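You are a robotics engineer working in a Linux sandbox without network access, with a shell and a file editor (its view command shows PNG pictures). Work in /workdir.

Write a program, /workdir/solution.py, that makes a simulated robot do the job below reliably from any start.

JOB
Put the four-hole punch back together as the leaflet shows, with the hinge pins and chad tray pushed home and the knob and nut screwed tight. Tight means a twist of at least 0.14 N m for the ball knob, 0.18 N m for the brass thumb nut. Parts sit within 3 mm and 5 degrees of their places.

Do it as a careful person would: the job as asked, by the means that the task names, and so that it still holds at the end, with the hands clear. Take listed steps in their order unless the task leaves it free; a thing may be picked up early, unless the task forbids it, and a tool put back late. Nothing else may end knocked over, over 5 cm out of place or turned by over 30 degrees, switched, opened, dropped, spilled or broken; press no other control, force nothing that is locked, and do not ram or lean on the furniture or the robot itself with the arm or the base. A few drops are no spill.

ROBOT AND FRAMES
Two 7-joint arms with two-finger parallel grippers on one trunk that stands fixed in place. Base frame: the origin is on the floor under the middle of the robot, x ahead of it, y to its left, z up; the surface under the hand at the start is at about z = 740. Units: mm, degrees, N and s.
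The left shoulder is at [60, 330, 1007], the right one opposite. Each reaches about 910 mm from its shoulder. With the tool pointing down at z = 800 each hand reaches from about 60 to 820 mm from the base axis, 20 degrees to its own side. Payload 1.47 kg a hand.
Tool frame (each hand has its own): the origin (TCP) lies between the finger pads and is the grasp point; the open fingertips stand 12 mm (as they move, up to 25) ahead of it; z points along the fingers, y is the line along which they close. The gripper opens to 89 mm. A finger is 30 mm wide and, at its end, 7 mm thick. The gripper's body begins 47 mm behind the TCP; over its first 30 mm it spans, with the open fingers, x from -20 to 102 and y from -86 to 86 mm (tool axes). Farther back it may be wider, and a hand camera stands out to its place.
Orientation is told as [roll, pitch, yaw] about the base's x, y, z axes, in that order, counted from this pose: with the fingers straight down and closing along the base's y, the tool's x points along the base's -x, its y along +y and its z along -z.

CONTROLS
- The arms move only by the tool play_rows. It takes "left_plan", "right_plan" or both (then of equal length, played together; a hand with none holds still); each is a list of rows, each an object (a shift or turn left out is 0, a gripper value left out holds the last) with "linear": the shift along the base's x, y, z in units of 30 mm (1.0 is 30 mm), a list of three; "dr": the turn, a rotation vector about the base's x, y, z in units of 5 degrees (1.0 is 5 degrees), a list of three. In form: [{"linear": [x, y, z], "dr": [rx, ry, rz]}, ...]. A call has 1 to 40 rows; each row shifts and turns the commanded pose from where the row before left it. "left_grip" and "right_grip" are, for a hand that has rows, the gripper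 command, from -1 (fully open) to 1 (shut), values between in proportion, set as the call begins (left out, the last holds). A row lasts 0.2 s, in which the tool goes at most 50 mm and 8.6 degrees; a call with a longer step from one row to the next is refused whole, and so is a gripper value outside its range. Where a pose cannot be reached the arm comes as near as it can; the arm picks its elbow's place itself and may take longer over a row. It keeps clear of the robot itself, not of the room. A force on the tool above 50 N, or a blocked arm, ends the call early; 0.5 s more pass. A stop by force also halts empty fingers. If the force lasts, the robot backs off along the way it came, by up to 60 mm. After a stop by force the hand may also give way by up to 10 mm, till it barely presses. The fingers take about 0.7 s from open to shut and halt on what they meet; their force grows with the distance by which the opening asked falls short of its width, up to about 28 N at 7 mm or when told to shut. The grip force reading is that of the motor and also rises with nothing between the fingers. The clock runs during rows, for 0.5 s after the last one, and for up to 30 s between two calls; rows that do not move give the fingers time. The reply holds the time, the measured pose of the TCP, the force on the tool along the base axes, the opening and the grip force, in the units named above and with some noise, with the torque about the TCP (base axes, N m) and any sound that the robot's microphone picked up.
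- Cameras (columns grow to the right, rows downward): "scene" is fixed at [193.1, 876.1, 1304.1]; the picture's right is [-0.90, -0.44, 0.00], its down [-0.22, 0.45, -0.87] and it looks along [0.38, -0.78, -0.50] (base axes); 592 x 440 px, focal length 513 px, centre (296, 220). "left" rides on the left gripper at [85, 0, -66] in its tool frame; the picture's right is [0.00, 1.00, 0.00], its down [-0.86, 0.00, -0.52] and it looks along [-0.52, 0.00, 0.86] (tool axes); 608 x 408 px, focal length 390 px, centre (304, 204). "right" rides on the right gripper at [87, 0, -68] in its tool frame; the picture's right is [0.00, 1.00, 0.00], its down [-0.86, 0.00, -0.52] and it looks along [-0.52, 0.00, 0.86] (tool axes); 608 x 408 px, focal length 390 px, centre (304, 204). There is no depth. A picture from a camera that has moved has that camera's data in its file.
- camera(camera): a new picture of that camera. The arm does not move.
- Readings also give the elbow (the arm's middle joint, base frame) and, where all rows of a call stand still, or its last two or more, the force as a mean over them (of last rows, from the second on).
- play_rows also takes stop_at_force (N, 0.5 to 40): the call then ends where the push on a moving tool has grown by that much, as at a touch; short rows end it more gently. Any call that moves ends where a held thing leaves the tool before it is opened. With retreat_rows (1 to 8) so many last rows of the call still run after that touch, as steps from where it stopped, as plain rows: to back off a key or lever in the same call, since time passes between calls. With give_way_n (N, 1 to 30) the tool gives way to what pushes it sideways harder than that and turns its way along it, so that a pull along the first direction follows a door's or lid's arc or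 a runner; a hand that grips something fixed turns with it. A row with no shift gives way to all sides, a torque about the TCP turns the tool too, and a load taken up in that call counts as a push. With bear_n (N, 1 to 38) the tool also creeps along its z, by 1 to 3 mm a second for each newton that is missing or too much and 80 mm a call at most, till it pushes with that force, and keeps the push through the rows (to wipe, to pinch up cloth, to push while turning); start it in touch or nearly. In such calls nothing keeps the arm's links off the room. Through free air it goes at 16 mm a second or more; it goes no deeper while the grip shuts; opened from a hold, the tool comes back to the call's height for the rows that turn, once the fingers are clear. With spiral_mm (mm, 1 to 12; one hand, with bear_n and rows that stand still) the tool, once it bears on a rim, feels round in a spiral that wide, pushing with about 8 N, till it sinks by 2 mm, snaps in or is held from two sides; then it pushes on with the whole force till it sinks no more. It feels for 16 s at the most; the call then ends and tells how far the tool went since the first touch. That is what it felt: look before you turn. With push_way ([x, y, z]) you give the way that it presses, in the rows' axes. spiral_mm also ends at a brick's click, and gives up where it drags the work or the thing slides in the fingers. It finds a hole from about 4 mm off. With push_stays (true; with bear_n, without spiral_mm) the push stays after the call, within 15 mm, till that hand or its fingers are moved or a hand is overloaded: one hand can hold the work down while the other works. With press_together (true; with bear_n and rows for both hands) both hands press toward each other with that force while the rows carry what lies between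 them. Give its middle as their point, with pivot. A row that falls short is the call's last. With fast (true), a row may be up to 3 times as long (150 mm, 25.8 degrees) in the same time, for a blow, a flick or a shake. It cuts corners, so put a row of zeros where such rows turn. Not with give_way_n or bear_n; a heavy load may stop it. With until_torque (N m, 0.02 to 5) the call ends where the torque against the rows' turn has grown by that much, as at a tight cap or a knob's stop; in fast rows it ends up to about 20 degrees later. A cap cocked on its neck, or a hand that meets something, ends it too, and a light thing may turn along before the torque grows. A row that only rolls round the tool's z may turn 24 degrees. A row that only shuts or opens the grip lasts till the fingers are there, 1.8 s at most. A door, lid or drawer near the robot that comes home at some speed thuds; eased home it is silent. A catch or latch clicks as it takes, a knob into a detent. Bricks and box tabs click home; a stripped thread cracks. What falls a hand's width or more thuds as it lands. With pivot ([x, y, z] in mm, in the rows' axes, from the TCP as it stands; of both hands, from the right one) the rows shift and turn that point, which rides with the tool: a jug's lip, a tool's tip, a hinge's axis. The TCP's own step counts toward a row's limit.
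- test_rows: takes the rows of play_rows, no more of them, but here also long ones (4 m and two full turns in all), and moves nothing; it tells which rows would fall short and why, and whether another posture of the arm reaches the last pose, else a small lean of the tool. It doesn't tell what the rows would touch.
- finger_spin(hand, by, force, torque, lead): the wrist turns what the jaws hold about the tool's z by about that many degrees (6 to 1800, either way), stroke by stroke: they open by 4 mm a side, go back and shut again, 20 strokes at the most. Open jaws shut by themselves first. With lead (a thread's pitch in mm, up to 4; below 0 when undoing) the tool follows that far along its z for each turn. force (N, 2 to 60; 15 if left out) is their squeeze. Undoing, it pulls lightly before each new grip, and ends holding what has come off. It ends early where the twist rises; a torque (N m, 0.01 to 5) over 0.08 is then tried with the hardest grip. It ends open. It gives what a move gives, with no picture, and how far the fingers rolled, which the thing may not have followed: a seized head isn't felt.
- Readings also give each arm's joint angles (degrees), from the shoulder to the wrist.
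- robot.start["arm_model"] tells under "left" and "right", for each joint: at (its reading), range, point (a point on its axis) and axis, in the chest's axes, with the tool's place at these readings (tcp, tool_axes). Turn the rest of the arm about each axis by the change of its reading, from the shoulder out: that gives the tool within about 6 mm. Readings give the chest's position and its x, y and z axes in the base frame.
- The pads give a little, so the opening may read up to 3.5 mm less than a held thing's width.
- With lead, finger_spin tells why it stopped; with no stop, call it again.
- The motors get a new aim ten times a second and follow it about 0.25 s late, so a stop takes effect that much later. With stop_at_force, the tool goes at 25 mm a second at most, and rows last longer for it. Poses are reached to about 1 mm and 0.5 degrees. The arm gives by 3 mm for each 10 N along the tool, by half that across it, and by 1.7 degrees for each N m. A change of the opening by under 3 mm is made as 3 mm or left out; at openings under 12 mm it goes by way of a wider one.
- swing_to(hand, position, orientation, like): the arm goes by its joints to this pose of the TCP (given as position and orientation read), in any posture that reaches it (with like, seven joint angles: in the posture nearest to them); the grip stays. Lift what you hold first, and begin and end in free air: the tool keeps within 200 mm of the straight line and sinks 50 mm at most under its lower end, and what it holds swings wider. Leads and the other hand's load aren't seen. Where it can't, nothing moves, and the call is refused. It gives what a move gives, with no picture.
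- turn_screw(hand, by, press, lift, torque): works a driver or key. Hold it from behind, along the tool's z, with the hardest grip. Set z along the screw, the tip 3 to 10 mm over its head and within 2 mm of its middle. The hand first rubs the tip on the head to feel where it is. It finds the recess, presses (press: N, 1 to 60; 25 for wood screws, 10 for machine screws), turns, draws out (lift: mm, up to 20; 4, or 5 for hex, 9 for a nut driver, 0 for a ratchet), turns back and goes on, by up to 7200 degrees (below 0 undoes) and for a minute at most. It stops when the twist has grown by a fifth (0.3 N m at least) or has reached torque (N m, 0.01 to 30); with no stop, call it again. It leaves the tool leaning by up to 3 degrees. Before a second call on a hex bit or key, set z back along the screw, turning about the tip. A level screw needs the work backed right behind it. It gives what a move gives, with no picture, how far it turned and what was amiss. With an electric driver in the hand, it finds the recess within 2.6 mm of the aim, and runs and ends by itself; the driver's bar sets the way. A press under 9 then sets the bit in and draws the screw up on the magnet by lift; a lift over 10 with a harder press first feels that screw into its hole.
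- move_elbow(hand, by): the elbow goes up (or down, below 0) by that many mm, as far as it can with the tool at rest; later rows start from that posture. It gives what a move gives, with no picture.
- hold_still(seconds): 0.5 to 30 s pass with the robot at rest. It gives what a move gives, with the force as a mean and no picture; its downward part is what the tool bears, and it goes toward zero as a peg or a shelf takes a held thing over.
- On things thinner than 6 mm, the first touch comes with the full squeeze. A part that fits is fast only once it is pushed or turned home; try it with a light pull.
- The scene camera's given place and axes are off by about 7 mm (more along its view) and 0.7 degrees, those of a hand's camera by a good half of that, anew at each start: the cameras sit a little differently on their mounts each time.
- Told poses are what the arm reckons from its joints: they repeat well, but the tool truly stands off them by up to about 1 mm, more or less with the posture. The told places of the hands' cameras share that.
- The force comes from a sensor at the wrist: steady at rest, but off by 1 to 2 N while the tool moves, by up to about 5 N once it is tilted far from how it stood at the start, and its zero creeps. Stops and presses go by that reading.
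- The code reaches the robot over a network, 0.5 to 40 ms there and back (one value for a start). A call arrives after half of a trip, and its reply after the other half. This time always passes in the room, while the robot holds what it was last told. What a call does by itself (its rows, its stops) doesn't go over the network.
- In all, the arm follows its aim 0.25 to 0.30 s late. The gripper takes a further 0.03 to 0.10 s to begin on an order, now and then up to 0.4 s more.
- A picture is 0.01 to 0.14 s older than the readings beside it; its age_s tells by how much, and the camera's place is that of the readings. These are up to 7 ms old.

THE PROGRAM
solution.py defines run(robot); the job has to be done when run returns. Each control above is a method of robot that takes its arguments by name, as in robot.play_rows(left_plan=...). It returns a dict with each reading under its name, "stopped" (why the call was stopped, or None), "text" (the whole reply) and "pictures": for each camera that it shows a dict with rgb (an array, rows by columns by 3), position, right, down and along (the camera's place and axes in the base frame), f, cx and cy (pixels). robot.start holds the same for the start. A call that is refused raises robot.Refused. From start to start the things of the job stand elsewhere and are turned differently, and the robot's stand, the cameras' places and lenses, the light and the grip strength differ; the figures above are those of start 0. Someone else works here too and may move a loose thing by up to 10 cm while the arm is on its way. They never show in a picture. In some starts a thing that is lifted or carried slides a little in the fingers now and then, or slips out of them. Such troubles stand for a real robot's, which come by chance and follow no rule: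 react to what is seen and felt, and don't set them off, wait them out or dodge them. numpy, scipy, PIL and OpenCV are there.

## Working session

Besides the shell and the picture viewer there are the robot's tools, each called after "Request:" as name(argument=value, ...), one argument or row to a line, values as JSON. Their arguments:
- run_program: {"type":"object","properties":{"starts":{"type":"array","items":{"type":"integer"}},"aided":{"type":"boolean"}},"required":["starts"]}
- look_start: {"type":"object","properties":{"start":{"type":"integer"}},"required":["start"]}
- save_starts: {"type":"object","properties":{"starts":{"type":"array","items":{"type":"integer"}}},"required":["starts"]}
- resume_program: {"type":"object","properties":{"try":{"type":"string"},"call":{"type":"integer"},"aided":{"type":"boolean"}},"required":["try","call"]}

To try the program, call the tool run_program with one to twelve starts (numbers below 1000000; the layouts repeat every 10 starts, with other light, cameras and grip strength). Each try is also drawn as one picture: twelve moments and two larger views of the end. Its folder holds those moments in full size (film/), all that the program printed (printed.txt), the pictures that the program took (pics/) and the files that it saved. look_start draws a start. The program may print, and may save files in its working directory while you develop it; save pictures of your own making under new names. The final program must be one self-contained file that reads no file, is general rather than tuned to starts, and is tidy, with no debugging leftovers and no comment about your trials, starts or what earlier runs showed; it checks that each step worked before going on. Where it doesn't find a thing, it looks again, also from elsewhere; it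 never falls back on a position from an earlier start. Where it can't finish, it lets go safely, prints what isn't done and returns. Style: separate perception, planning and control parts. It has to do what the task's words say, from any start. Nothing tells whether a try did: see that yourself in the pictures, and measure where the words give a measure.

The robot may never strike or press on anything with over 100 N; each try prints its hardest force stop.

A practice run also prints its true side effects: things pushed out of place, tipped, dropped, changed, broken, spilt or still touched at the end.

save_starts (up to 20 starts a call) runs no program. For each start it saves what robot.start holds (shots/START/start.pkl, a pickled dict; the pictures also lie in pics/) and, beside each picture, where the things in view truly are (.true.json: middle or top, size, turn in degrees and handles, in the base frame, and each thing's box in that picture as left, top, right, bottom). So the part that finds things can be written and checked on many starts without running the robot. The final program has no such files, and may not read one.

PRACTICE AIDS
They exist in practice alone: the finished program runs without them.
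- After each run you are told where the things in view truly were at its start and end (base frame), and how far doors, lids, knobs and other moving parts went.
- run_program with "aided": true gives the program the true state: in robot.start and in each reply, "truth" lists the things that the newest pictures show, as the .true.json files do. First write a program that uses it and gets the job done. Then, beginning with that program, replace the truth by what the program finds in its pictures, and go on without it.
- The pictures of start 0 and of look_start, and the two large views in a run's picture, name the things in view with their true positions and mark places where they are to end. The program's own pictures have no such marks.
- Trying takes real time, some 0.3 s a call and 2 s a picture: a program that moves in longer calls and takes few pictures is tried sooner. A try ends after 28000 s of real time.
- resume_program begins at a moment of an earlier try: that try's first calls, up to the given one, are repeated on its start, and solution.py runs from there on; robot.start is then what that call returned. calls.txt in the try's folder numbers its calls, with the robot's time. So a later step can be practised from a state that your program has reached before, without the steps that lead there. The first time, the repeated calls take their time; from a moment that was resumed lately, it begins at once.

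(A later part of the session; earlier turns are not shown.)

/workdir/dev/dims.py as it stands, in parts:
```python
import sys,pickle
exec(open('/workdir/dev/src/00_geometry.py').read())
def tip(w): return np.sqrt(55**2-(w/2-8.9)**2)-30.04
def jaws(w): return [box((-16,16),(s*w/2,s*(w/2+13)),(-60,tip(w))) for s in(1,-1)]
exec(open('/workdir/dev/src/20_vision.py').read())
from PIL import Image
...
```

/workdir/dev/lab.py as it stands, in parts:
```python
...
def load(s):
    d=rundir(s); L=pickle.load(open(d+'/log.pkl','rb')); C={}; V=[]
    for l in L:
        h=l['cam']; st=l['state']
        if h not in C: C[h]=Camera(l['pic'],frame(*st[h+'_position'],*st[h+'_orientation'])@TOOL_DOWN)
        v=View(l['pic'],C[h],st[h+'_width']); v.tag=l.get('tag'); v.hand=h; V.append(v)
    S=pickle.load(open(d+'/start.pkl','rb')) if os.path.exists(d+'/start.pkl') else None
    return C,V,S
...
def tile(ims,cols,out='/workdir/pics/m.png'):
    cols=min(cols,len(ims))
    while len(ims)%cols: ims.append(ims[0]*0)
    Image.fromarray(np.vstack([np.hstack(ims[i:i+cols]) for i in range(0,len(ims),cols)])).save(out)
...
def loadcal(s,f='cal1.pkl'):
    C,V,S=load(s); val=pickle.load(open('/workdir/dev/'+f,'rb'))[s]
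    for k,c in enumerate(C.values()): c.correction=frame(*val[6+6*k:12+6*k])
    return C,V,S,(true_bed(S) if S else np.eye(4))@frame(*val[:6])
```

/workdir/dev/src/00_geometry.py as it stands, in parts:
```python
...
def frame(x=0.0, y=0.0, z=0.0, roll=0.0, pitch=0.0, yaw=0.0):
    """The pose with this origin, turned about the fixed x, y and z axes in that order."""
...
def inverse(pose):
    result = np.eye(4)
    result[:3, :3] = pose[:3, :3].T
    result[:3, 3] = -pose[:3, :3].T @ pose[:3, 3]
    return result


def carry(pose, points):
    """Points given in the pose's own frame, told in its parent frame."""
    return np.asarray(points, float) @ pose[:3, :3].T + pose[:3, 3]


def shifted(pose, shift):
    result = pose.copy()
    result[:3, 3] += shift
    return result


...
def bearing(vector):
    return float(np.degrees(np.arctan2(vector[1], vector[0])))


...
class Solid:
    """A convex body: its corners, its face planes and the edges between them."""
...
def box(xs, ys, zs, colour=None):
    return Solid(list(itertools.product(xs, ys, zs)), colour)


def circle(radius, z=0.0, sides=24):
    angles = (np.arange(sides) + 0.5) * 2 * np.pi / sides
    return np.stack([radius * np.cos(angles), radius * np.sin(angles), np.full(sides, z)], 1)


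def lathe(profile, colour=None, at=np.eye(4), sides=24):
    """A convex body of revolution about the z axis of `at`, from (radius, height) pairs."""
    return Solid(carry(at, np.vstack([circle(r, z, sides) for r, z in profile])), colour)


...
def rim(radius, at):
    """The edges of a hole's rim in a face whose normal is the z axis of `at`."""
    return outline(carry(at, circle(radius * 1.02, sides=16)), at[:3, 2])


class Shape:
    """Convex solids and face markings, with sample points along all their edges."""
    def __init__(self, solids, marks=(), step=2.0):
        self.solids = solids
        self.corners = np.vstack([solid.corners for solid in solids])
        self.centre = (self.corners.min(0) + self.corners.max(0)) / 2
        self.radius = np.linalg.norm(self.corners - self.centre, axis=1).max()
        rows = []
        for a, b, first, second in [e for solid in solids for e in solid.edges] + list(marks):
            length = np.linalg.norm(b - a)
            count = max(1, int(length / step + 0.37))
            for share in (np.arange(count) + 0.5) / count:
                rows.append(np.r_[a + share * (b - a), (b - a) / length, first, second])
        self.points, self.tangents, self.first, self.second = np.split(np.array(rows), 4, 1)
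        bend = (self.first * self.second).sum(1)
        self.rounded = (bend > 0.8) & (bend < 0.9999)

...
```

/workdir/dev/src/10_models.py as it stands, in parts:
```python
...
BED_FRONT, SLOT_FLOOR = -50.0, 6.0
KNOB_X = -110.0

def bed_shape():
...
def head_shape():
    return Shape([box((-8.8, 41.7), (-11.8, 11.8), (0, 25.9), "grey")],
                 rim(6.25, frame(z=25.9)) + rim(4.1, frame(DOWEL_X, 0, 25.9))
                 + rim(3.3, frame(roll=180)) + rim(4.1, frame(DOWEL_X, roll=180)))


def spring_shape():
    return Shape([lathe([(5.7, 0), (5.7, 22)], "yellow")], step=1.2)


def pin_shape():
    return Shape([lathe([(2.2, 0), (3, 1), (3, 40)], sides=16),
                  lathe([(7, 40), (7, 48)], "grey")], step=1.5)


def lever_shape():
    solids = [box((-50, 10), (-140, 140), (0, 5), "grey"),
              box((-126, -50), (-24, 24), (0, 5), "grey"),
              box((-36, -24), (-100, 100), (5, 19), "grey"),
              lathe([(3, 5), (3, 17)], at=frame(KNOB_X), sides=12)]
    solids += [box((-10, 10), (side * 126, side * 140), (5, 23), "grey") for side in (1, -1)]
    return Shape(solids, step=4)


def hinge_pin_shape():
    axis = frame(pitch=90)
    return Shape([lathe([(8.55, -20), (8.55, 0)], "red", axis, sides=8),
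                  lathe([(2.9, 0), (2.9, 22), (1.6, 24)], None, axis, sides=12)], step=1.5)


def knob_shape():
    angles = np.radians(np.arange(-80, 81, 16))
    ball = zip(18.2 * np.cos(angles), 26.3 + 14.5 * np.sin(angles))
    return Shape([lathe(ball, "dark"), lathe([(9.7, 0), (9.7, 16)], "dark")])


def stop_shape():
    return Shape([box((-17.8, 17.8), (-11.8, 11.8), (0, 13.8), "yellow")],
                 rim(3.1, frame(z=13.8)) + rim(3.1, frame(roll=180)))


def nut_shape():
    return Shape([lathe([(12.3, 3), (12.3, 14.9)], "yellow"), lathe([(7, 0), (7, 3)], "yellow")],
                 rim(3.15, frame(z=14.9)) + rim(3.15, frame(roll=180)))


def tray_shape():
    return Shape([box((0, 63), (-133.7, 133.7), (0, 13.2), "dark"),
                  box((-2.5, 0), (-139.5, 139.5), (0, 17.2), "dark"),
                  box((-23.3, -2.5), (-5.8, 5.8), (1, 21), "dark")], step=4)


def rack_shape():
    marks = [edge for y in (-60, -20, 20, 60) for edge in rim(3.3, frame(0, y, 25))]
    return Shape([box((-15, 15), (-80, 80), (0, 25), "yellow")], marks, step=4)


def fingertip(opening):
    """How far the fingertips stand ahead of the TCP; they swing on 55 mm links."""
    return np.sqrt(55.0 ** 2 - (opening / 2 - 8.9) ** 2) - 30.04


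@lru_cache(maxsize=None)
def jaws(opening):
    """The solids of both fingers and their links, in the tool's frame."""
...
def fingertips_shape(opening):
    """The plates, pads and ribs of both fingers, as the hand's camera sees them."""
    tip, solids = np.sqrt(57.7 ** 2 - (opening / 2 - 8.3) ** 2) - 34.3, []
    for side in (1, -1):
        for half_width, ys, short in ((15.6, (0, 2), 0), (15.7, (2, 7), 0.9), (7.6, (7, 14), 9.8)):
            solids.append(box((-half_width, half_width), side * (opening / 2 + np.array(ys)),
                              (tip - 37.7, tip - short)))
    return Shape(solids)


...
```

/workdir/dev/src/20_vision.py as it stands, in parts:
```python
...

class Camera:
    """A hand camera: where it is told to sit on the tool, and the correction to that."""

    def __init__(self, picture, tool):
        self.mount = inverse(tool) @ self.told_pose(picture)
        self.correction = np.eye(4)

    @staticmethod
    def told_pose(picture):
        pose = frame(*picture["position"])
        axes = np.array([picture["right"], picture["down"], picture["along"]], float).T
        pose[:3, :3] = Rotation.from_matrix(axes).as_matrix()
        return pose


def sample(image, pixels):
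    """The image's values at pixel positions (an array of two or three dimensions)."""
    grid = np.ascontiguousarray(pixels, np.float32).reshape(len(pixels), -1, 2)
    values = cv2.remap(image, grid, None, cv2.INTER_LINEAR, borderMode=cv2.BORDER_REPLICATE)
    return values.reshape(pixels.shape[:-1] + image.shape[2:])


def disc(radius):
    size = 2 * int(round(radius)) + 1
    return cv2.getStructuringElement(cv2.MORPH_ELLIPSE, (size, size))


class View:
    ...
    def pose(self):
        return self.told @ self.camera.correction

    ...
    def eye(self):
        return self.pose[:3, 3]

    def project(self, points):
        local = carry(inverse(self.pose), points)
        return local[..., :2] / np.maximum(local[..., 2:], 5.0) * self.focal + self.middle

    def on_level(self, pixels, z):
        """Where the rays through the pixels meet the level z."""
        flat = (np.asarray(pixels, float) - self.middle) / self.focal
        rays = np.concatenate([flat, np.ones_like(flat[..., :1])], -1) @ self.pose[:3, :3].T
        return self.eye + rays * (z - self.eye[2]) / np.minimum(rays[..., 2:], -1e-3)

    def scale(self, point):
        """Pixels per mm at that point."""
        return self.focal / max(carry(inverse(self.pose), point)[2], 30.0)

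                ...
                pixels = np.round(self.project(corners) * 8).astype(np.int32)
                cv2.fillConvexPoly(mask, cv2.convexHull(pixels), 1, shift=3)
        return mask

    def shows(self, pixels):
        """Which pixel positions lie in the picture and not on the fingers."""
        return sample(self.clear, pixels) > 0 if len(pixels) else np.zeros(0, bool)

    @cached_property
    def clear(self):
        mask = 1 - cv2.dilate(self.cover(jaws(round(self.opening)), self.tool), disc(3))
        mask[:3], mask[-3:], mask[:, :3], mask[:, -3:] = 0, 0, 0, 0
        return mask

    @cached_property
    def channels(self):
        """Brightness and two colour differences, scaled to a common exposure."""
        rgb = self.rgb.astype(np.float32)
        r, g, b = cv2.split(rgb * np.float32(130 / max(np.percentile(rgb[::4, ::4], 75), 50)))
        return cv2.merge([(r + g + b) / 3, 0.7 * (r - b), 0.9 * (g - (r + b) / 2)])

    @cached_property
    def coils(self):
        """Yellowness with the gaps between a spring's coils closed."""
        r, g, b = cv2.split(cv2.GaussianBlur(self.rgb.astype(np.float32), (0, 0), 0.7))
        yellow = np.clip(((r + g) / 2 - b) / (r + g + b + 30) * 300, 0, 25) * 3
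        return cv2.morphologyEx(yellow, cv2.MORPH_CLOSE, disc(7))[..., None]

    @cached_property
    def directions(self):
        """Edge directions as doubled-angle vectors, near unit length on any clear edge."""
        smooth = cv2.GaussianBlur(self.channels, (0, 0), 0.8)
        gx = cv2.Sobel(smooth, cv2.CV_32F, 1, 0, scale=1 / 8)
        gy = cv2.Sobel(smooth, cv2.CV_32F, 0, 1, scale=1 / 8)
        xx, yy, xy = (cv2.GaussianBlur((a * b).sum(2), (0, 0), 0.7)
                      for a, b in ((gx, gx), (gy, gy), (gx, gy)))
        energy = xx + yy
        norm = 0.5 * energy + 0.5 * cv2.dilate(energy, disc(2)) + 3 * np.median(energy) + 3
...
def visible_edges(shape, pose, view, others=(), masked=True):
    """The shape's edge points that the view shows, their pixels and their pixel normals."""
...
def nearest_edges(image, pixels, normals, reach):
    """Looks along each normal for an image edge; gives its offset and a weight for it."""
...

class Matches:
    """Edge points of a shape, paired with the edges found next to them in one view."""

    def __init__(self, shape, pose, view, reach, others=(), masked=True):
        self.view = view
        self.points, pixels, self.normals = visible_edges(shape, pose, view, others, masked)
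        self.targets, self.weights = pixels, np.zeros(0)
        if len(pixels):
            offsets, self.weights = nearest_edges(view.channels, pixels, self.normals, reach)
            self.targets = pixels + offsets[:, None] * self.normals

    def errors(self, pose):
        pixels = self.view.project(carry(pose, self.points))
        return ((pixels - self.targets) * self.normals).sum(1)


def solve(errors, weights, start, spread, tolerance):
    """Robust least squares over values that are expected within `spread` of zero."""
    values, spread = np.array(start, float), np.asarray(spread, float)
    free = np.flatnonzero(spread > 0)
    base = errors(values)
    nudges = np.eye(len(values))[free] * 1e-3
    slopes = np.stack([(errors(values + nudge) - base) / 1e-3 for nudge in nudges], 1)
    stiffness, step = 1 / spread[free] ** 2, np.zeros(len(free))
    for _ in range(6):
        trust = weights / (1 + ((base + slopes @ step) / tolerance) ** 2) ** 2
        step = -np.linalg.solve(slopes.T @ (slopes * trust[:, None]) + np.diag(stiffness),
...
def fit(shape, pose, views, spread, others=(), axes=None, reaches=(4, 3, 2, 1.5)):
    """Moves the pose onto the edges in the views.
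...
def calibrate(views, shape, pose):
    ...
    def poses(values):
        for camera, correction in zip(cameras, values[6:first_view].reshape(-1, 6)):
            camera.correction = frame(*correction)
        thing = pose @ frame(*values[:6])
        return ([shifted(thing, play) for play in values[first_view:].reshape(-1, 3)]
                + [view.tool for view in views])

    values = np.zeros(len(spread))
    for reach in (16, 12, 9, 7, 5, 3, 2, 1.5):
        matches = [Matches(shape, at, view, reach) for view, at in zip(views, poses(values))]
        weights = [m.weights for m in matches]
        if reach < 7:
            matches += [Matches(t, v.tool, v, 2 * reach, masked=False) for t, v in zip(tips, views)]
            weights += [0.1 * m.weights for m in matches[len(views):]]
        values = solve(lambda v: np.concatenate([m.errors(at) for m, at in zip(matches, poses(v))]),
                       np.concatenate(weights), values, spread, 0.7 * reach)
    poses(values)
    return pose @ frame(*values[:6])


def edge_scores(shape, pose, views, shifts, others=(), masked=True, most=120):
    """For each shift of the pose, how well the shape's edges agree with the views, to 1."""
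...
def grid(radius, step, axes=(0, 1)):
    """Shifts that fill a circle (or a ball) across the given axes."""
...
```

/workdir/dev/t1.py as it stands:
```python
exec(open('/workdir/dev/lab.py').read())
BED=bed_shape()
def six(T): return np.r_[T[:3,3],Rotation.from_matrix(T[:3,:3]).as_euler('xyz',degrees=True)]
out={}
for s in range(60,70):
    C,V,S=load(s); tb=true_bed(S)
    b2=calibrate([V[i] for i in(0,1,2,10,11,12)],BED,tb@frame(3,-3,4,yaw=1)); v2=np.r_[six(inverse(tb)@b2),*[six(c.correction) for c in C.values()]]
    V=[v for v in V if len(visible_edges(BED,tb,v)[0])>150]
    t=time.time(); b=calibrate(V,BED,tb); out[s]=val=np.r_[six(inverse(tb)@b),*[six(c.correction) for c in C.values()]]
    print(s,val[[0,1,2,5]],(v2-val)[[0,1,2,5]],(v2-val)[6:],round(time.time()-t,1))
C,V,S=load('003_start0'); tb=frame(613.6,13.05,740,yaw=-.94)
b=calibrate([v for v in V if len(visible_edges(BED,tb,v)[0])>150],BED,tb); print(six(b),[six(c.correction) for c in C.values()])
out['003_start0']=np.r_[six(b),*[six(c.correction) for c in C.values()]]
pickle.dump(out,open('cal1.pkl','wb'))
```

View /workdir/pics/m.png

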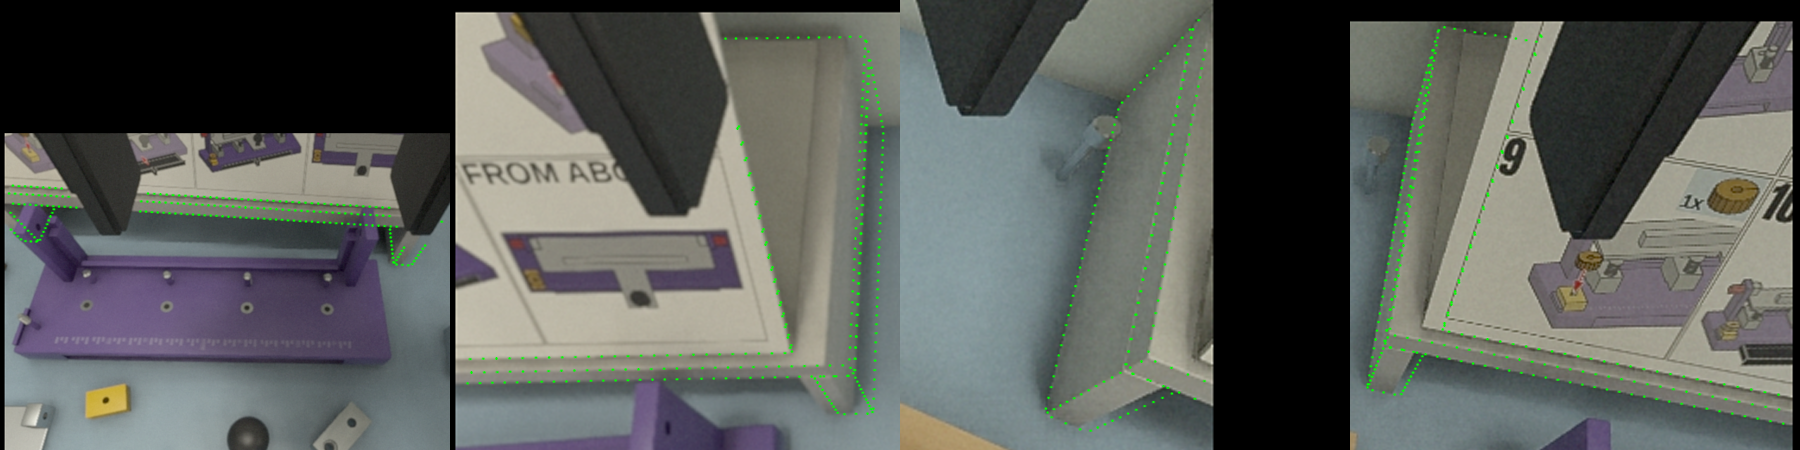

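```bash
cd /workdir/dev; python - <<'EOF'
import re
p='src/10_models.py'; s=open(p).read()
def sub(name,new):
    global s
    s,n=re.subn(r'def %s\(.*?\n\n\n'%name,lambda m:new.strip('\n')+'\n\n\n',s,1,re.S); assert n,name
s=s.replace('KNOB_X = -110.0','KNOB_X, LEVER_THICK, LEVER_BORE = -108.4, 3.8, 12.8')
sub('pin_shape','''
def pin_shape():
    return Shape([lathe([(2.2, 0), (2.8, 1.2), (2.8, 38.5)], sides=16),
                  lathe([(6.9, 38.5), (6.9, 47.5)], "grey")], step=1.5)
''')
sub('spring_shape','''
def spring_shape():
    return Shape([lathe([(5.6, 0), (5.6, 21.6)], "yellow")], step=1.2)
''')
sub('lever_shape','''
def lever_shape():
    solids = [box((-50.2, 9.2), (-139.3, 139.3), (0, LEVER_THICK), "grey"),
              box((-125.5, -50.2), (-24.2, 24.2), (0, LEVER_THICK), "grey"),
              box((-37.5, -27.5), (-100, 100), (LEVER_THICK, 18.7), "grey"),
              lathe([(2.8, LEVER_THICK), (2.8, 19.5)], at=frame(KNOB_X), sides=12)]
    marks = []
    for side in (1, -1):
        solids.append(box((-9.5, 9.4), (side * 126.6, side * 139.3), (LEVER_THICK, 21.9), "grey"))
        marks += rim(3, frame(0, side * 126.6, LEVER_BORE, roll=90 * side))
        marks += rim(3, frame(0, side * 139.3, LEVER_BORE, roll=-90 * side))
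    return Shape(solids, marks, step=4)
''')
sub('rack_shape','''
def rack_shape():
    marks = [edge for y in RACK_HOLES for edge in rim(3.2, frame(0, y, RACK_TOP))]
    return Shape([box((-19.9, 19.9), (-87.7, 87.7), (0, RACK_TOP), "yellow")], marks, step=4)


def stand_shape():
    leaflet = carry(frame(4.5, 0, 85.3, pitch=29.5), box((0, 5), (-210, 210), (0, 300)).corners)
    return Shape([box((0, 202), (-225, 225), (65, 79.5), "any"), Solid(leaflet, "any")]
                 + [box((0, 202), (side * 205, side * 225), (0, 65), "any") for side in (1, -1)],
                 step=6)
''')
s=s.replace('KNOB_X, LEVER','RACK_HOLES, RACK_TOP = (-66.1, -22.0, 22.0, 66.1), 25.0\nKNOB_X, LEVER',1)
s=s.replace('''def fingertip(opening):''','''class Rest:
    """A way for a shape to rest on the table, and the height at which its colour shows."""

    def __init__(self, shape, level, roll=0.0, pitch=0.0):
        turned = frame(roll=roll, pitch=pitch)
        patches = [carry(turned, solid.corners) for solid in shape.solids if solid.colour]
        middle = (np.vstack(patches).min(0) + np.vstack(patches).max(0))[:2] / 2
        self.pose = shifted(turned, [*-middle, -carry(turned, shape.corners)[:, 2].min()])
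        self.patches = [patch[:, :2] - middle for patch in patches]
        self.level = level


class Kind:
    """A sort of thing. Each of its rests is told by level, roll and pitch."""

    def __init__(self, name, shape, rests):
        self.name, self.shape = name, shape
        self.rests = [Rest(shape, *rest) for rest in rests]
        self.large = shape.radius > 60


BED = Kind("bed", bed_shape(), [(22,)])
STAND = Kind("leaflet stand", stand_shape(), [(70,)])
RACK = Kind("rack", rack_shape(), [(18,)])
TRAY = Kind("chad tray", tray_shape(), [(9,)])
LEVER = Kind("lever plate", lever_shape(), [(3,)])
HEAD = Kind("punch head", head_shape(),
            [(26,), (26, 180), (23.6, 90), (23.6, -90), (50.5, 0, 90), (50.5, 0, -90)])
SPRING = Kind("return spring", spring_shape(), [(11,), (5.6, 0, 90)])
PIN = Kind("punch pin", pin_shape(), [(47.5,), (12, 0, 83.7)])
HINGE_PIN = Kind("hinge pin", hinge_pin_shape(), [(8,)])
KNOB = Kind("ball knob", knob_shape(), [(26,), (14.5, 180), (18, 0, 109)])
STOP = Kind("paper stop", stop_shape(), [(8,), (13, 90), (19, 0, 90)])
NUT = Kind("thumb nut", nut_shape(), [(10,), (7, 180)])
LARGE_KINDS = (BED, STAND, TRAY, LEVER, RACK)
SMALL_KINDS = (KNOB, HEAD, STOP, NUT, HINGE_PIN, SPRING, PIN)


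def fingertip(opening):''')
open(p,'w').write(s)

p='src/00_geometry.py'; s=open(p).read()
s=s.replace('''        self.solids = solids
''','''        self.solids = solids
        self.coloured = [solid for solid in solids if solid.colour]
        self.colour = self.coloured[0].colour if self.coloured else None
''')
open(p,'w').write(s)

p='src/20_vision.py'; s=open(p).read()
s=s.replace('''        self.correction = np.eye(4)
''','''        self.correction = np.eye(4)
        self.table_tones = None
''')
s=s.replace('''    @cached_property
    def coils(self):''','''    @cached_property
    def tones(self):
        """Lightness, warmth and magenta cast, as logarithms."""
        r, g, b = cv2.split(np.log(cv2.GaussianBlur(self.rgb.astype(np.float32), (0, 0), 1) + 6))
        return cv2.merge([(r + g + b) / 3, r - b, (r + b) / 2 - g])

    @cached_property
    def colours(self):
        """For each colour, a mask from 0 to 1. Colours are judged against the table's."""
        light, warm, magenta = cv2.split(self.tones - self.camera.table_tones)
        purple = (magenta > 0.2) & (warm < 0.15)
        red = (warm > 0.45) & (magenta > 0.12)
        yellow = (warm > 0.45) & ~red
        plain = ~(purple | red | yellow)
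        dark = plain & ((light < -1.2) | (light < -0.55) & (warm > 0.05))
        grey = np.maximum(plain * np.clip((warm - 0.08) / 0.08, 0, 1), dark)
        masks = {"purple": purple, "red": red, "yellow": yellow, "dark": dark, "grey": grey,
                 "any": np.maximum(grey, ~plain)}
        return {name: mask.astype(np.float32) for name, mask in masks.items()}

    @cached_property
    def coils(self):''')
s=re.sub(r'class Matches:.*?\n\n\n','''class Matches:
    """Edge points of a shape, paired with the edges found next to them in one view.

    Over a long reach, and for a spring, only the outline of the shape's colour is used.
    """

    def __init__(self, shape, pose, view, reach, others=(), masked=True):
        points, pixels, normals = visible_edges(shape, pose, view, others, masked)
        image = view.channels
        if len(pixels) and (reach > 5 or shape is SPRING.shape):
            cover = view.cover(shape.coloured, pose)
            outer = sample(cover, pixels + 2 * normals) != sample(cover, pixels - 2 * normals)
            points, pixels, normals = points[outer], pixels[outer], normals[outer]
            image = view.coils if reach <= 5 else 60 * view.colours[shape.colour][..., None]
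        self.view, self.points, self.normals = view, points, normals
        self.targets, self.weights = pixels, np.zeros(0)
        if len(pixels):
            offsets, self.weights = nearest_edges(image, pixels, normals, reach)
            self.targets = pixels + offsets[:, None] * normals

    def errors(self, pose):
        pixels = self.view.project(carry(pose, self.points))
        return ((pixels - self.targets) * self.normals).sum(1)


''',s,1,re.S)
s=s.replace('''    for reach in (16, 12, 9, 7, 5, 3, 2, 1.5):
        matches = [Matches(shape, at, view, reach) for view, at in zip(views, poses(values))]
        weights = [m.weights for m in matches]
        if reach < 7:
            matches += [Matches(t, v.tool, v, 2 * reach, masked=False) for t, v in zip(tips, views)]
            weights += [0.1 * m.weights for m in matches[len(views):]]
''','''    for reach in (40, 28, 18, 12, 8, 6, 4, 3, 2, 1.5):
        matches = [Matches(shape, at, view, reach) for view, at in zip(views, poses(values))]
        matches += [Matches(t, v.tool, v, reach + 1, masked=False) for t, v in zip(tips, views)]
        weights = [m.weights * (1 if i < len(views) else 0.1) for i, m in enumerate(matches)]
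''')
open(p,'w').write(s)
p='src/10_models.py'; s=open(p).read()
s=s.replace("(tip - 37.7, tip - short)))",'(tip - 37.7, tip - short), "dark"))')
open(p,'w').write(s)
EOF
sed -i 's/tb@frame(3,-3,4,yaw=1)/tb@frame(6,-6,12,yaw=2)/; s/print(s,val.*/print(s,val[[0,1,2,5]],abs(v2-val).max().round(2))/' t1.py; python t1.py
```

```text
<stdin>:5: DeprecationWarning: 'count' is passed as positional argument
<stdin>:119: DeprecationWarning: 'count' is passed as positional argument
Traceback (most recent call last):
  File "/workdir/dev/t1.py", line 7, in <module>
    b2=calibrate([V[i] for i in(0,1,2,10,11,12)],BED,tb@frame(6,-6,12,yaw=2)); v2=np.r_[six(inverse(tb)@b2),*[six(c.correction) for c in C.values()]]
  File "/workdir/dev/src/20_vision.py", line 250, in calibrate
    matches = [Matches(shape, at, view, reach) for view, at in zip(views, poses(values))]
               ~~~~~~~^^^^^^^^^^^^^^^^^^^^^^^^
  File "/workdir/dev/src/20_vision.py", line 185, in __init__
    image = view.coils if reach <= 5 else 60 * view.colours[shape.colour][..., None]
                                               ^^^^^^^^^^^^
  File "/workdir/dev/src/20_vision.py", line 102, in colours
    light, warm, magenta = cv2.split(self.tones - self.camera.table_tones)
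                                     ~~~~~~~~~~~^~~~~~~~~~~~~~~~~~~~~~~~~
TypeError: unsupported operand type(s) for -: 'float' and 'NoneType'
```

```bash
cd /workdir/dev; python - <<'EOF'
p='src/20_vision.py'; s=open(p).read()
s=s.replace('''    @cached_property
    def clear(self):''','''    def learn_table(self):
        """Takes the table's colour, for this camera, from the strip in front of the robot."""
        pixels = self.project(grid(400, 8) * [0.25, 1, 0] + [400, 0, USUAL_TABLE])
        self.camera.table_tones = np.median(sample(self.tones, pixels[self.shows(pixels)]), 0)

    @cached_property
    def clear(self):''')
s=s.replace('''class Camera:''','''USUAL_TABLE = 740.0


class Camera:''',1)
open(p,'w').write(s)
p='lab.py'; s=open(p).read()
s=s.replace("    S=pickle.load(open(d+'/start","""    for i in ((5,15) if len(V)==20 else (28,36)): V[i].learn_table()
    S=pickle.load(open(d+'/start""")
open(p,'w').write(s)
EOF
python t1.py
cat > src/25_scene.py <<'EOF'
# ======================================================================================
# Perception: the things on the table
# ======================================================================================

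class Thing:
    """A part or an obstacle at its pose. `score` tells how well the pictures bore it out."""

    def __init__(self, kind, pose, score=0.0):
        self.kind, self.shape, self.pose, self.score = kind, kind.shape, pose, score

    @property
    def centre(self):
        return carry(self.pose, self.shape.centre)


class Chart:
    """Views laid over one another on level planes, less what known things cover."""

    def __init__(self, views, table, centre, radius, cell):
        self.views, self.table, self.cell = views, table, cell
        self.corner = np.asarray(centre)[:2] - radius
        self.size = (np.ones(2) * 2 * radius / cell).astype(int)
        self.unexplained = [view.clear.astype(np.float32) for view in views]

    def explain(self, thing):
        for view, mask in zip(self.views, self.unexplained):
            mask *= 1 - cv2.dilate(view.cover(thing.shape.solids, thing.pose), disc(3))

    def layer(self, colour, level):
        """For each cell, the share of the views that show the colour, and whether any sees it."""
        corners = np.float32([[0, 0], [1, 0], [1, 1], [0, 1]]) * 20
        shown, seen = np.zeros((2, *self.size[::-1]), np.float32)
        for view, mask in zip(self.views, self.unexplained):
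            pixels = corners + np.float32(view.middle)
            cells = (view.on_level(pixels, self.table + level)[:, :2] - self.corner) / self.cell
            both = cv2.warpPerspective(cv2.merge([view.colours[colour] * mask, mask]),
                                       cv2.getPerspectiveTransform(pixels, np.float32(cells)),
                                       tuple(self.size))
            shown += both[..., 0]
            seen += both[..., 1]
        return shown / np.maximum(seen, 1), np.minimum(seen, 1)

    def stencil(self, rest, yaw, border):
        """A kernel that gives the colour's mean inside a footprint less its mean around it."""
        half = int((max(np.linalg.norm(p, axis=1).max() for p in rest.patches) + border)
                   / self.cell) + 1
        inside = np.zeros((8 * half + 4, 8 * half + 4), np.uint8)
        for patch in rest.patches:
            corners = (patch @ frame(yaw=yaw)[:2, :2].T / self.cell + half) * 4 + 1.5
            cv2.fillConvexPoly(inside, cv2.convexHull(corners.round().astype(np.int32)), 1)
        around = cv2.dilate(inside, disc(4 * border / self.cell)) - cv2.dilate(inside, disc(4))
        kernel = inside / inside.sum() - around / around.sum()
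        return np.float32(kernel.reshape(2 * half + 1, 4, -1, 4).sum((1, 3)))

    def candidates(self, kind, least):
        """(score, pose) wherever the footprint of one of the kind's rests fits."""
        for rest in kind.rests:
            shown, _ = self.layer(kind.shape.colour, rest.level)
            x, y, width, height = cv2.boundingRect(np.uint8(shown > least))
            if not width:
                continue
            shown = shown[y:y + height, x:x + width]
            yaws = rest.yaws(5 if kind.large else 15)
            scores = np.array([cv2.filter2D(shown, -1, self.stencil(rest, yaw, 3.3 * self.cell),
                                            borderType=cv2.BORDER_CONSTANT) for yaw in yaws])
            best = scores.max(0)
            for j, i in np.argwhere((best > least) & (best == cv2.dilate(best, disc(6)))):
                spot = self.corner + self.cell * np.array([x + i, y + j])
                yield best[j, i], frame(*spot, self.table, yaw=yaws[scores[:, j, i].argmax()]), rest

    def fill(self, thing):
        """The share of the thing's coloured faces that show its colour and are unexplained."""
        shown = area = 0
        for view, mask in zip(self.views, self.unexplained):
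            cover = (view.cover(thing.shape.coloured, thing.pose) & view.clear) > 0
            shown += view.colours[thing.shape.colour][cover] @ mask[cover]
            area += cover.sum()
        return shown / (area + 1)


def views_of(thing, views):
    """The few views that show the thing best."""
    def shown(view):
        return view.shows(view.project(carry(thing.pose, thing.shape.points[::7]))).mean()
    views = [view for view in views if shown(view) > (0.15 if thing.kind.large else 0.7)]
    views.sort(key=lambda view: -shown(view) * view.scale(thing.centre))
    return views[:8 if thing.kind.large else 4]


def settle(thing, views, others, rough):
    """Fits a thing that rests on a level surface to the views, and scores it."""
    views = views_of(thing, views)
    others = [other for other in others if other is not thing
              and np.linalg.norm(other.centre - thing.centre)
              < other.shape.radius + thing.shape.radius + 60]
    if not views:
        return thing
    reaches = (3, 2, 1.5)
    if rough and thing.kind.large:
        reaches = (16, 10, 6, 4) + reaches
    elif rough and thing.kind is not SPRING:
        shifts = grid(4, 0.8)
        scores = edge_scores(thing.shape, thing.pose, views, shifts, others)
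        thing.pose = shifted(thing.pose, shifts[scores.argmax()])
    thing.pose = fit(thing.shape, thing.pose, views, (5, 5, 0, 0, 0, 8), others, reaches=reaches)
    thing.score = float(edge_scores(thing.shape, thing.pose, views, np.zeros((1, 3)), others)[0])
    return thing


EOF
python - <<'EOF'
p='/workdir/dev/src/10_models.py'; s=open(p).read()
s=s.replace('''        self.level = level
''','''        self.level = level
        extents = [np.ptp(np.vstack(self.patches) @ way[:2]) for way in circle(1)]
        self.round = np.ptp(extents) < 0.5

    def yaws(self, step):
        return np.arange(0, 1 if self.round else 180 if len(self.patches) == 1 else 360, step)
''')
open(p,'w').write(s)
EOF
cat > t7.py <<'EOF'
exec(open('/workdir/dev/lab.py').read())
for s in map(int,sys.argv[1:]):
    C,V,S,bed=loadcal(s); z=bed[2,3]; V=[V[i] for i in(0,5,6,7,8,9,10,15,16,17,18,19)]
    t=time.time(); things=[]; ch=Chart(V,z,bed[:3,3]+[0,40,0],np.array([380,640]),4)
    def best(k,sp,r): return max((settle(Thing(k,sp@frame(yaw=a)@r.pose),V,things,True) for a in((0,) if r.round else (0,180))),key=lambda t:t.score)
    for k in LARGE_KINDS:
        sc,sp,r=max(ch.candidates(k,.3),key=lambda c:c[0]); th=best(k,sp,r); l=inverse(bed)@th.pose
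        print(k.name,'%.2f %.2f %.2f'%(sc,th.score,ch.fill(th)),l[:2,3],round(bearing(l[:,0]),1)); things.append(th); ch.explain(th)
    print(time.time()-t)
    ch=Chart(V,z,bed[:3,3]+[0,40,0],np.array([380,640]),1.5)
    for th in things: ch.explain(th)
    cs=sorted([(c,k) for k in SMALL_KINDS for c in ch.candidates(k,.3)],key=lambda c:-c[0][0]); print(time.time()-t,len(cs))
    for (sc,sp,r),k in cs:
        if ch.fill(Thing(k,sp@r.pose))<.2: continue
        th=best(k,sp,r); tr=[u for u in S['truth'] if u['name']==k.name and np.linalg.norm(u['centre']-th.centre)<6]
        print(k.name,k.rests.index(r),'%.2f %.2f %.2f'%(sc,th.score,ch.fill(th)),th.centre[:2].round(),'T' if tr else '')
        if th.score>.3 or sc>.7: things.append(th); ch.explain(th)
    print(time.time()-t)
EOF
python t7.py 68 | head -70
```

```text
60 [-0.67  0.02 -1.13 -0.01] 0.25
61 [-0.46  0.28 -0.08 -0.16] 0.35
62 [ 0.07  0.13  0.14 -0.21] 0.14
63 [-0.46 -0.16 -0.16  0.06] 0.19
64 [ 0.48  0.17 -0.21  0.21] 0.24
65 [-0.44 -0.09 -0.41  0.2 ] 0.24
66 [-0.26 -0.48 -0.63  0.41] 0.14
67 [-0.23 -0.17  0.49 -0.19] 0.13
68 [-0.29  0.33  0.14 -0.44] 0.3
69 [-0.32  0.13  0.23 -0.05] 0.23
[613.86  13.12 739.85   0.     0.    -0.94] [array([-2.08, -0.55, -0.35, -0.05,  0.13, -0.14]), array([ -0.63,   3.77, -12.13,  -0.02,   0.21,   0.37])]
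bed 0.77 0.52 0.95 [1.51 0.2 ] 0.0
leaflet stand 0.51 -0.02 0.68 [  78.72 -634.36] 86.4
chad tray 0.93 0.67 0.96 [-241.04 -289.85] -0.1
lever plate 0.95 0.71 0.99 [-135.38  212.67] -21.4
rack 0.87 0.79 0.92 [ 37.16 294.63] -0.4
3.8585877418518066
7.6550469398498535 3528
punch head 0 0.93 0.61 0.55 [ 486. -261.] T
hinge pin 0 0.93 0.48 0.84 [402.  23.] T
punch head 0 0.92 0.62 0.65 [ 606. -294.] T
punch head 0 0.92 0.58 0.53 [ 729. -274.] T
thumb nut 0 0.90 0.80 0.92 [509.  10.] 
hinge pin 0 0.89 0.50 0.85 [ 469. -164.] T
punch head 0 0.88 0.61 0.53 [ 515. -373.] T
return spring 0 0.88 0.66 0.84 [382. 449.] T
punch pin 0 0.85 0.58 0.62 [535. 520.] T
punch pin 0 0.82 0.51 0.54 [608. 521.] T
ball knob 0 0.81 0.79 0.80 [496. -74.] 
paper stop 0 0.80 0.74 0.95 [482.  64.] 
punch pin 0 0.80 0.49 0.60 [608. 446.] T
punch pin 1 0.75 0.02 0.37 [697. 289.] 
punch pin 1 0.73 0.07 0.18 [531. 708.] 
return spring 0 0.73 0.63 0.80 [548. 356.] T
return spring 1 0.69 0.25 0.61 [698. 362.] 
return spring 0 0.68 0.67 0.83 [563. 289.] T
punch head 0 0.64 0.07 0.72 [578. 703.] 
punch head 1 0.64 0.09 0.77 [578. 706.] 
punch head 2 0.64 0.10 0.71 [578. 704.] 
punch head 3 0.64 0.09 0.71 [578. 704.] 
return spring 0 0.64 0.67 0.76 [693. 358.] T
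punch pin 1 0.60 0.15 0.91 [993.  23.] 
punch pin 1 0.60 0.34 1.00 [442. 655.] 
punch pin 1 0.60 0.14 0.93 [693. 694.] 
ball knob 2 0.59 0.19 0.96 [690. 682.] 
punch pin 1 0.59 0.00 0.52 [884. 672.] 
punch pin 1 0.59 0.35 0.98 [486. 657.] 
punch pin 1 0.58 0.18 0.59 [487. 628.] 
punch pin 1 0.58 0.22 0.57 [438. 626.] 
punch pin 1 0.57 0.01 0.54 [ 985. -399.] 
punch pin 1 0.57 0.00 0.99 [947. 204.] 
punch pin 1 0.56 0.00 0.99 [951. 435.] 
punch pin 1 0.56 0.15 0.84 [566. 676.] 
punch pin 1 0.56 0.00 0.65 [887. -52.] 
punch pin 1 0.55 0.07 0.88 [287. 684.] 
punch pin 1 0.55 0.00 1.00 [ 225. -542.] 
punch pin 1 0.54 0.10 0.95 [ 484. -484.] 
punch pin 0 0.54 0.10 0.90 [692. 663.] 
ball knob 2 0.54 0.17 0.95 [260. 661.] 
punch head 0 0.54 0.02 0.90 [685. 678.] 
punch head 1 0.54 0.01 0.89 [685. 677.] 
punch head 4 0.54 0.12 0.95 [678. 661.] 
punch head 5 0.54 0.12 0.95 [678. 661.] 
punch pin 1 0.54 0.02 0.99 [ 459. -544.] 
punch head 2 0.54 0.03 0.85 [687. 678.] 
punch head 3 0.54 0.02 0.85 [686. 678.] 
punch head 0 0.53 0.01 0.43 [858. 632.] 
punch head 1 0.53 0.01 0.41 [856. 634.] 
punch head 2 0.53 0.01 0.58 [867. 627.] 
punch head 3 0.53 0.02 0.58 [868. 627.] 
punch head 4 0.53 -0.11 0.34 [839. 608.] 
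punch head 5 0.53 -0.09 0.34 [839. 609.] 
punch pin 0 0.53 0.19 0.81 [272. 651.] 
punch head 4 0.53 0.02 0.60 [ 444. -473.] 
punch head 5 0.53 0.03 0.60 [ 445. -473.] 
punch pin 0 0.53 0.00 0.42 [832. 690.] 
punch pin 0 0.52 0.00 1.00 [636. 709.] 
punch head 4 0.52 0.37 0.73 [565. 706.] 
punch head 0 0.52 0.02 1.00 [ 243. -556.] 
punch head 0 0.52 0.01 1.00 [ 226. -540.] 
punch head 1 0.52 0.02 1.00 [ 243. -554.] Traceback (most recent call last):
  File "/workdir/dev/t7.py", line 16, in <module>
    print(k.name,k.rests.index(r),'%.2f %.2f %.2f'%(sc,th.score,ch.fill(th)),th.centre[:2].round(),'T' if tr else '')
    ~~~~~^^^^^^^^^^^^^^^^^^^^^^^^^^^^^^^^^^^^^^^^^^^^^^^^^^^^^^^^^^^^^^^^^^^^^^^^^^^^^^^^^^^^^^^^^^^^^^^^^^^^^^^^^^^^
BrokenPipeError: [Errno 32] Broken pipe
```

```bash
cd /workdir/dev; cat > t2.py <<'EOF'
exec(open('/workdir/dev/lab.py').read())
C,V,S,bed=loadcal(68); z=bed[2,3]; r=PIN.rests[1]
th=Thing(PIN,frame(685,272,z)); vs=views_of(th,V); res=[]
for yaw in range(0,360,10):
    P=frame(685,272,z,yaw=yaw)@frame(19)@r.pose; g=grid(5,1); sc=edge_scores(PIN.shape,P,vs,g); res.append((sc.max(),yaw,shifted(P,g[sc.argmax()])))
print([round(x[0],2) for x in res]); P=max(res,key=lambda x:x[0])[2]; th=settle(Thing(PIN,P),V,[],True); print(th.score,th.centre)
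A=[];B=[]
for v in vs:
    c=v.project(th.centre).astype(int); f=lambda im:cv2.resize(cv2.getRectSubPix(im,(90,90),tuple(map(float,c))),None,fx=3,fy=3,interpolation=cv2.INTER_CUBIC)
    A.append(f(v.rgb)); w=(v.tones-v.camera.table_tones)[...,1]; B.append(f(np.dstack([np.clip(w*1000+50,0,255).astype(np.uint8)]*3)))
tile(A+B,4)
EOF
python t2.py
```

```text
[np.float64(-0.03), np.float64(-0.04), np.float64(-0.04), np.float64(-0.03), np.float64(-0.0), np.float64(0.04), np.float64(0.06), np.float64(0.11), np.float64(0.16), np.float64(0.22), np.float64(0.22), np.float64(0.16), np.float64(0.15), np.float64(0.11), np.float64(0.11), np.float64(0.07), np.float64(0.03), np.float64(0.01), np.float64(-0.01), np.float64(-0.01), np.float64(-0.06), np.float64(-0.06), np.float64(0.0), np.float64(0.06), np.float64(0.12), np.float64(0.12), np.float64(0.14), np.float64(0.15), np.float64(0.19), np.float64(0.13), np.float64(0.13), np.float64(0.09), np.float64(0.08), np.float64(0.07), np.float64(0.02), np.float64(-0.01)]
0.3167497684465526 [680.49 269.84 753.34]
```

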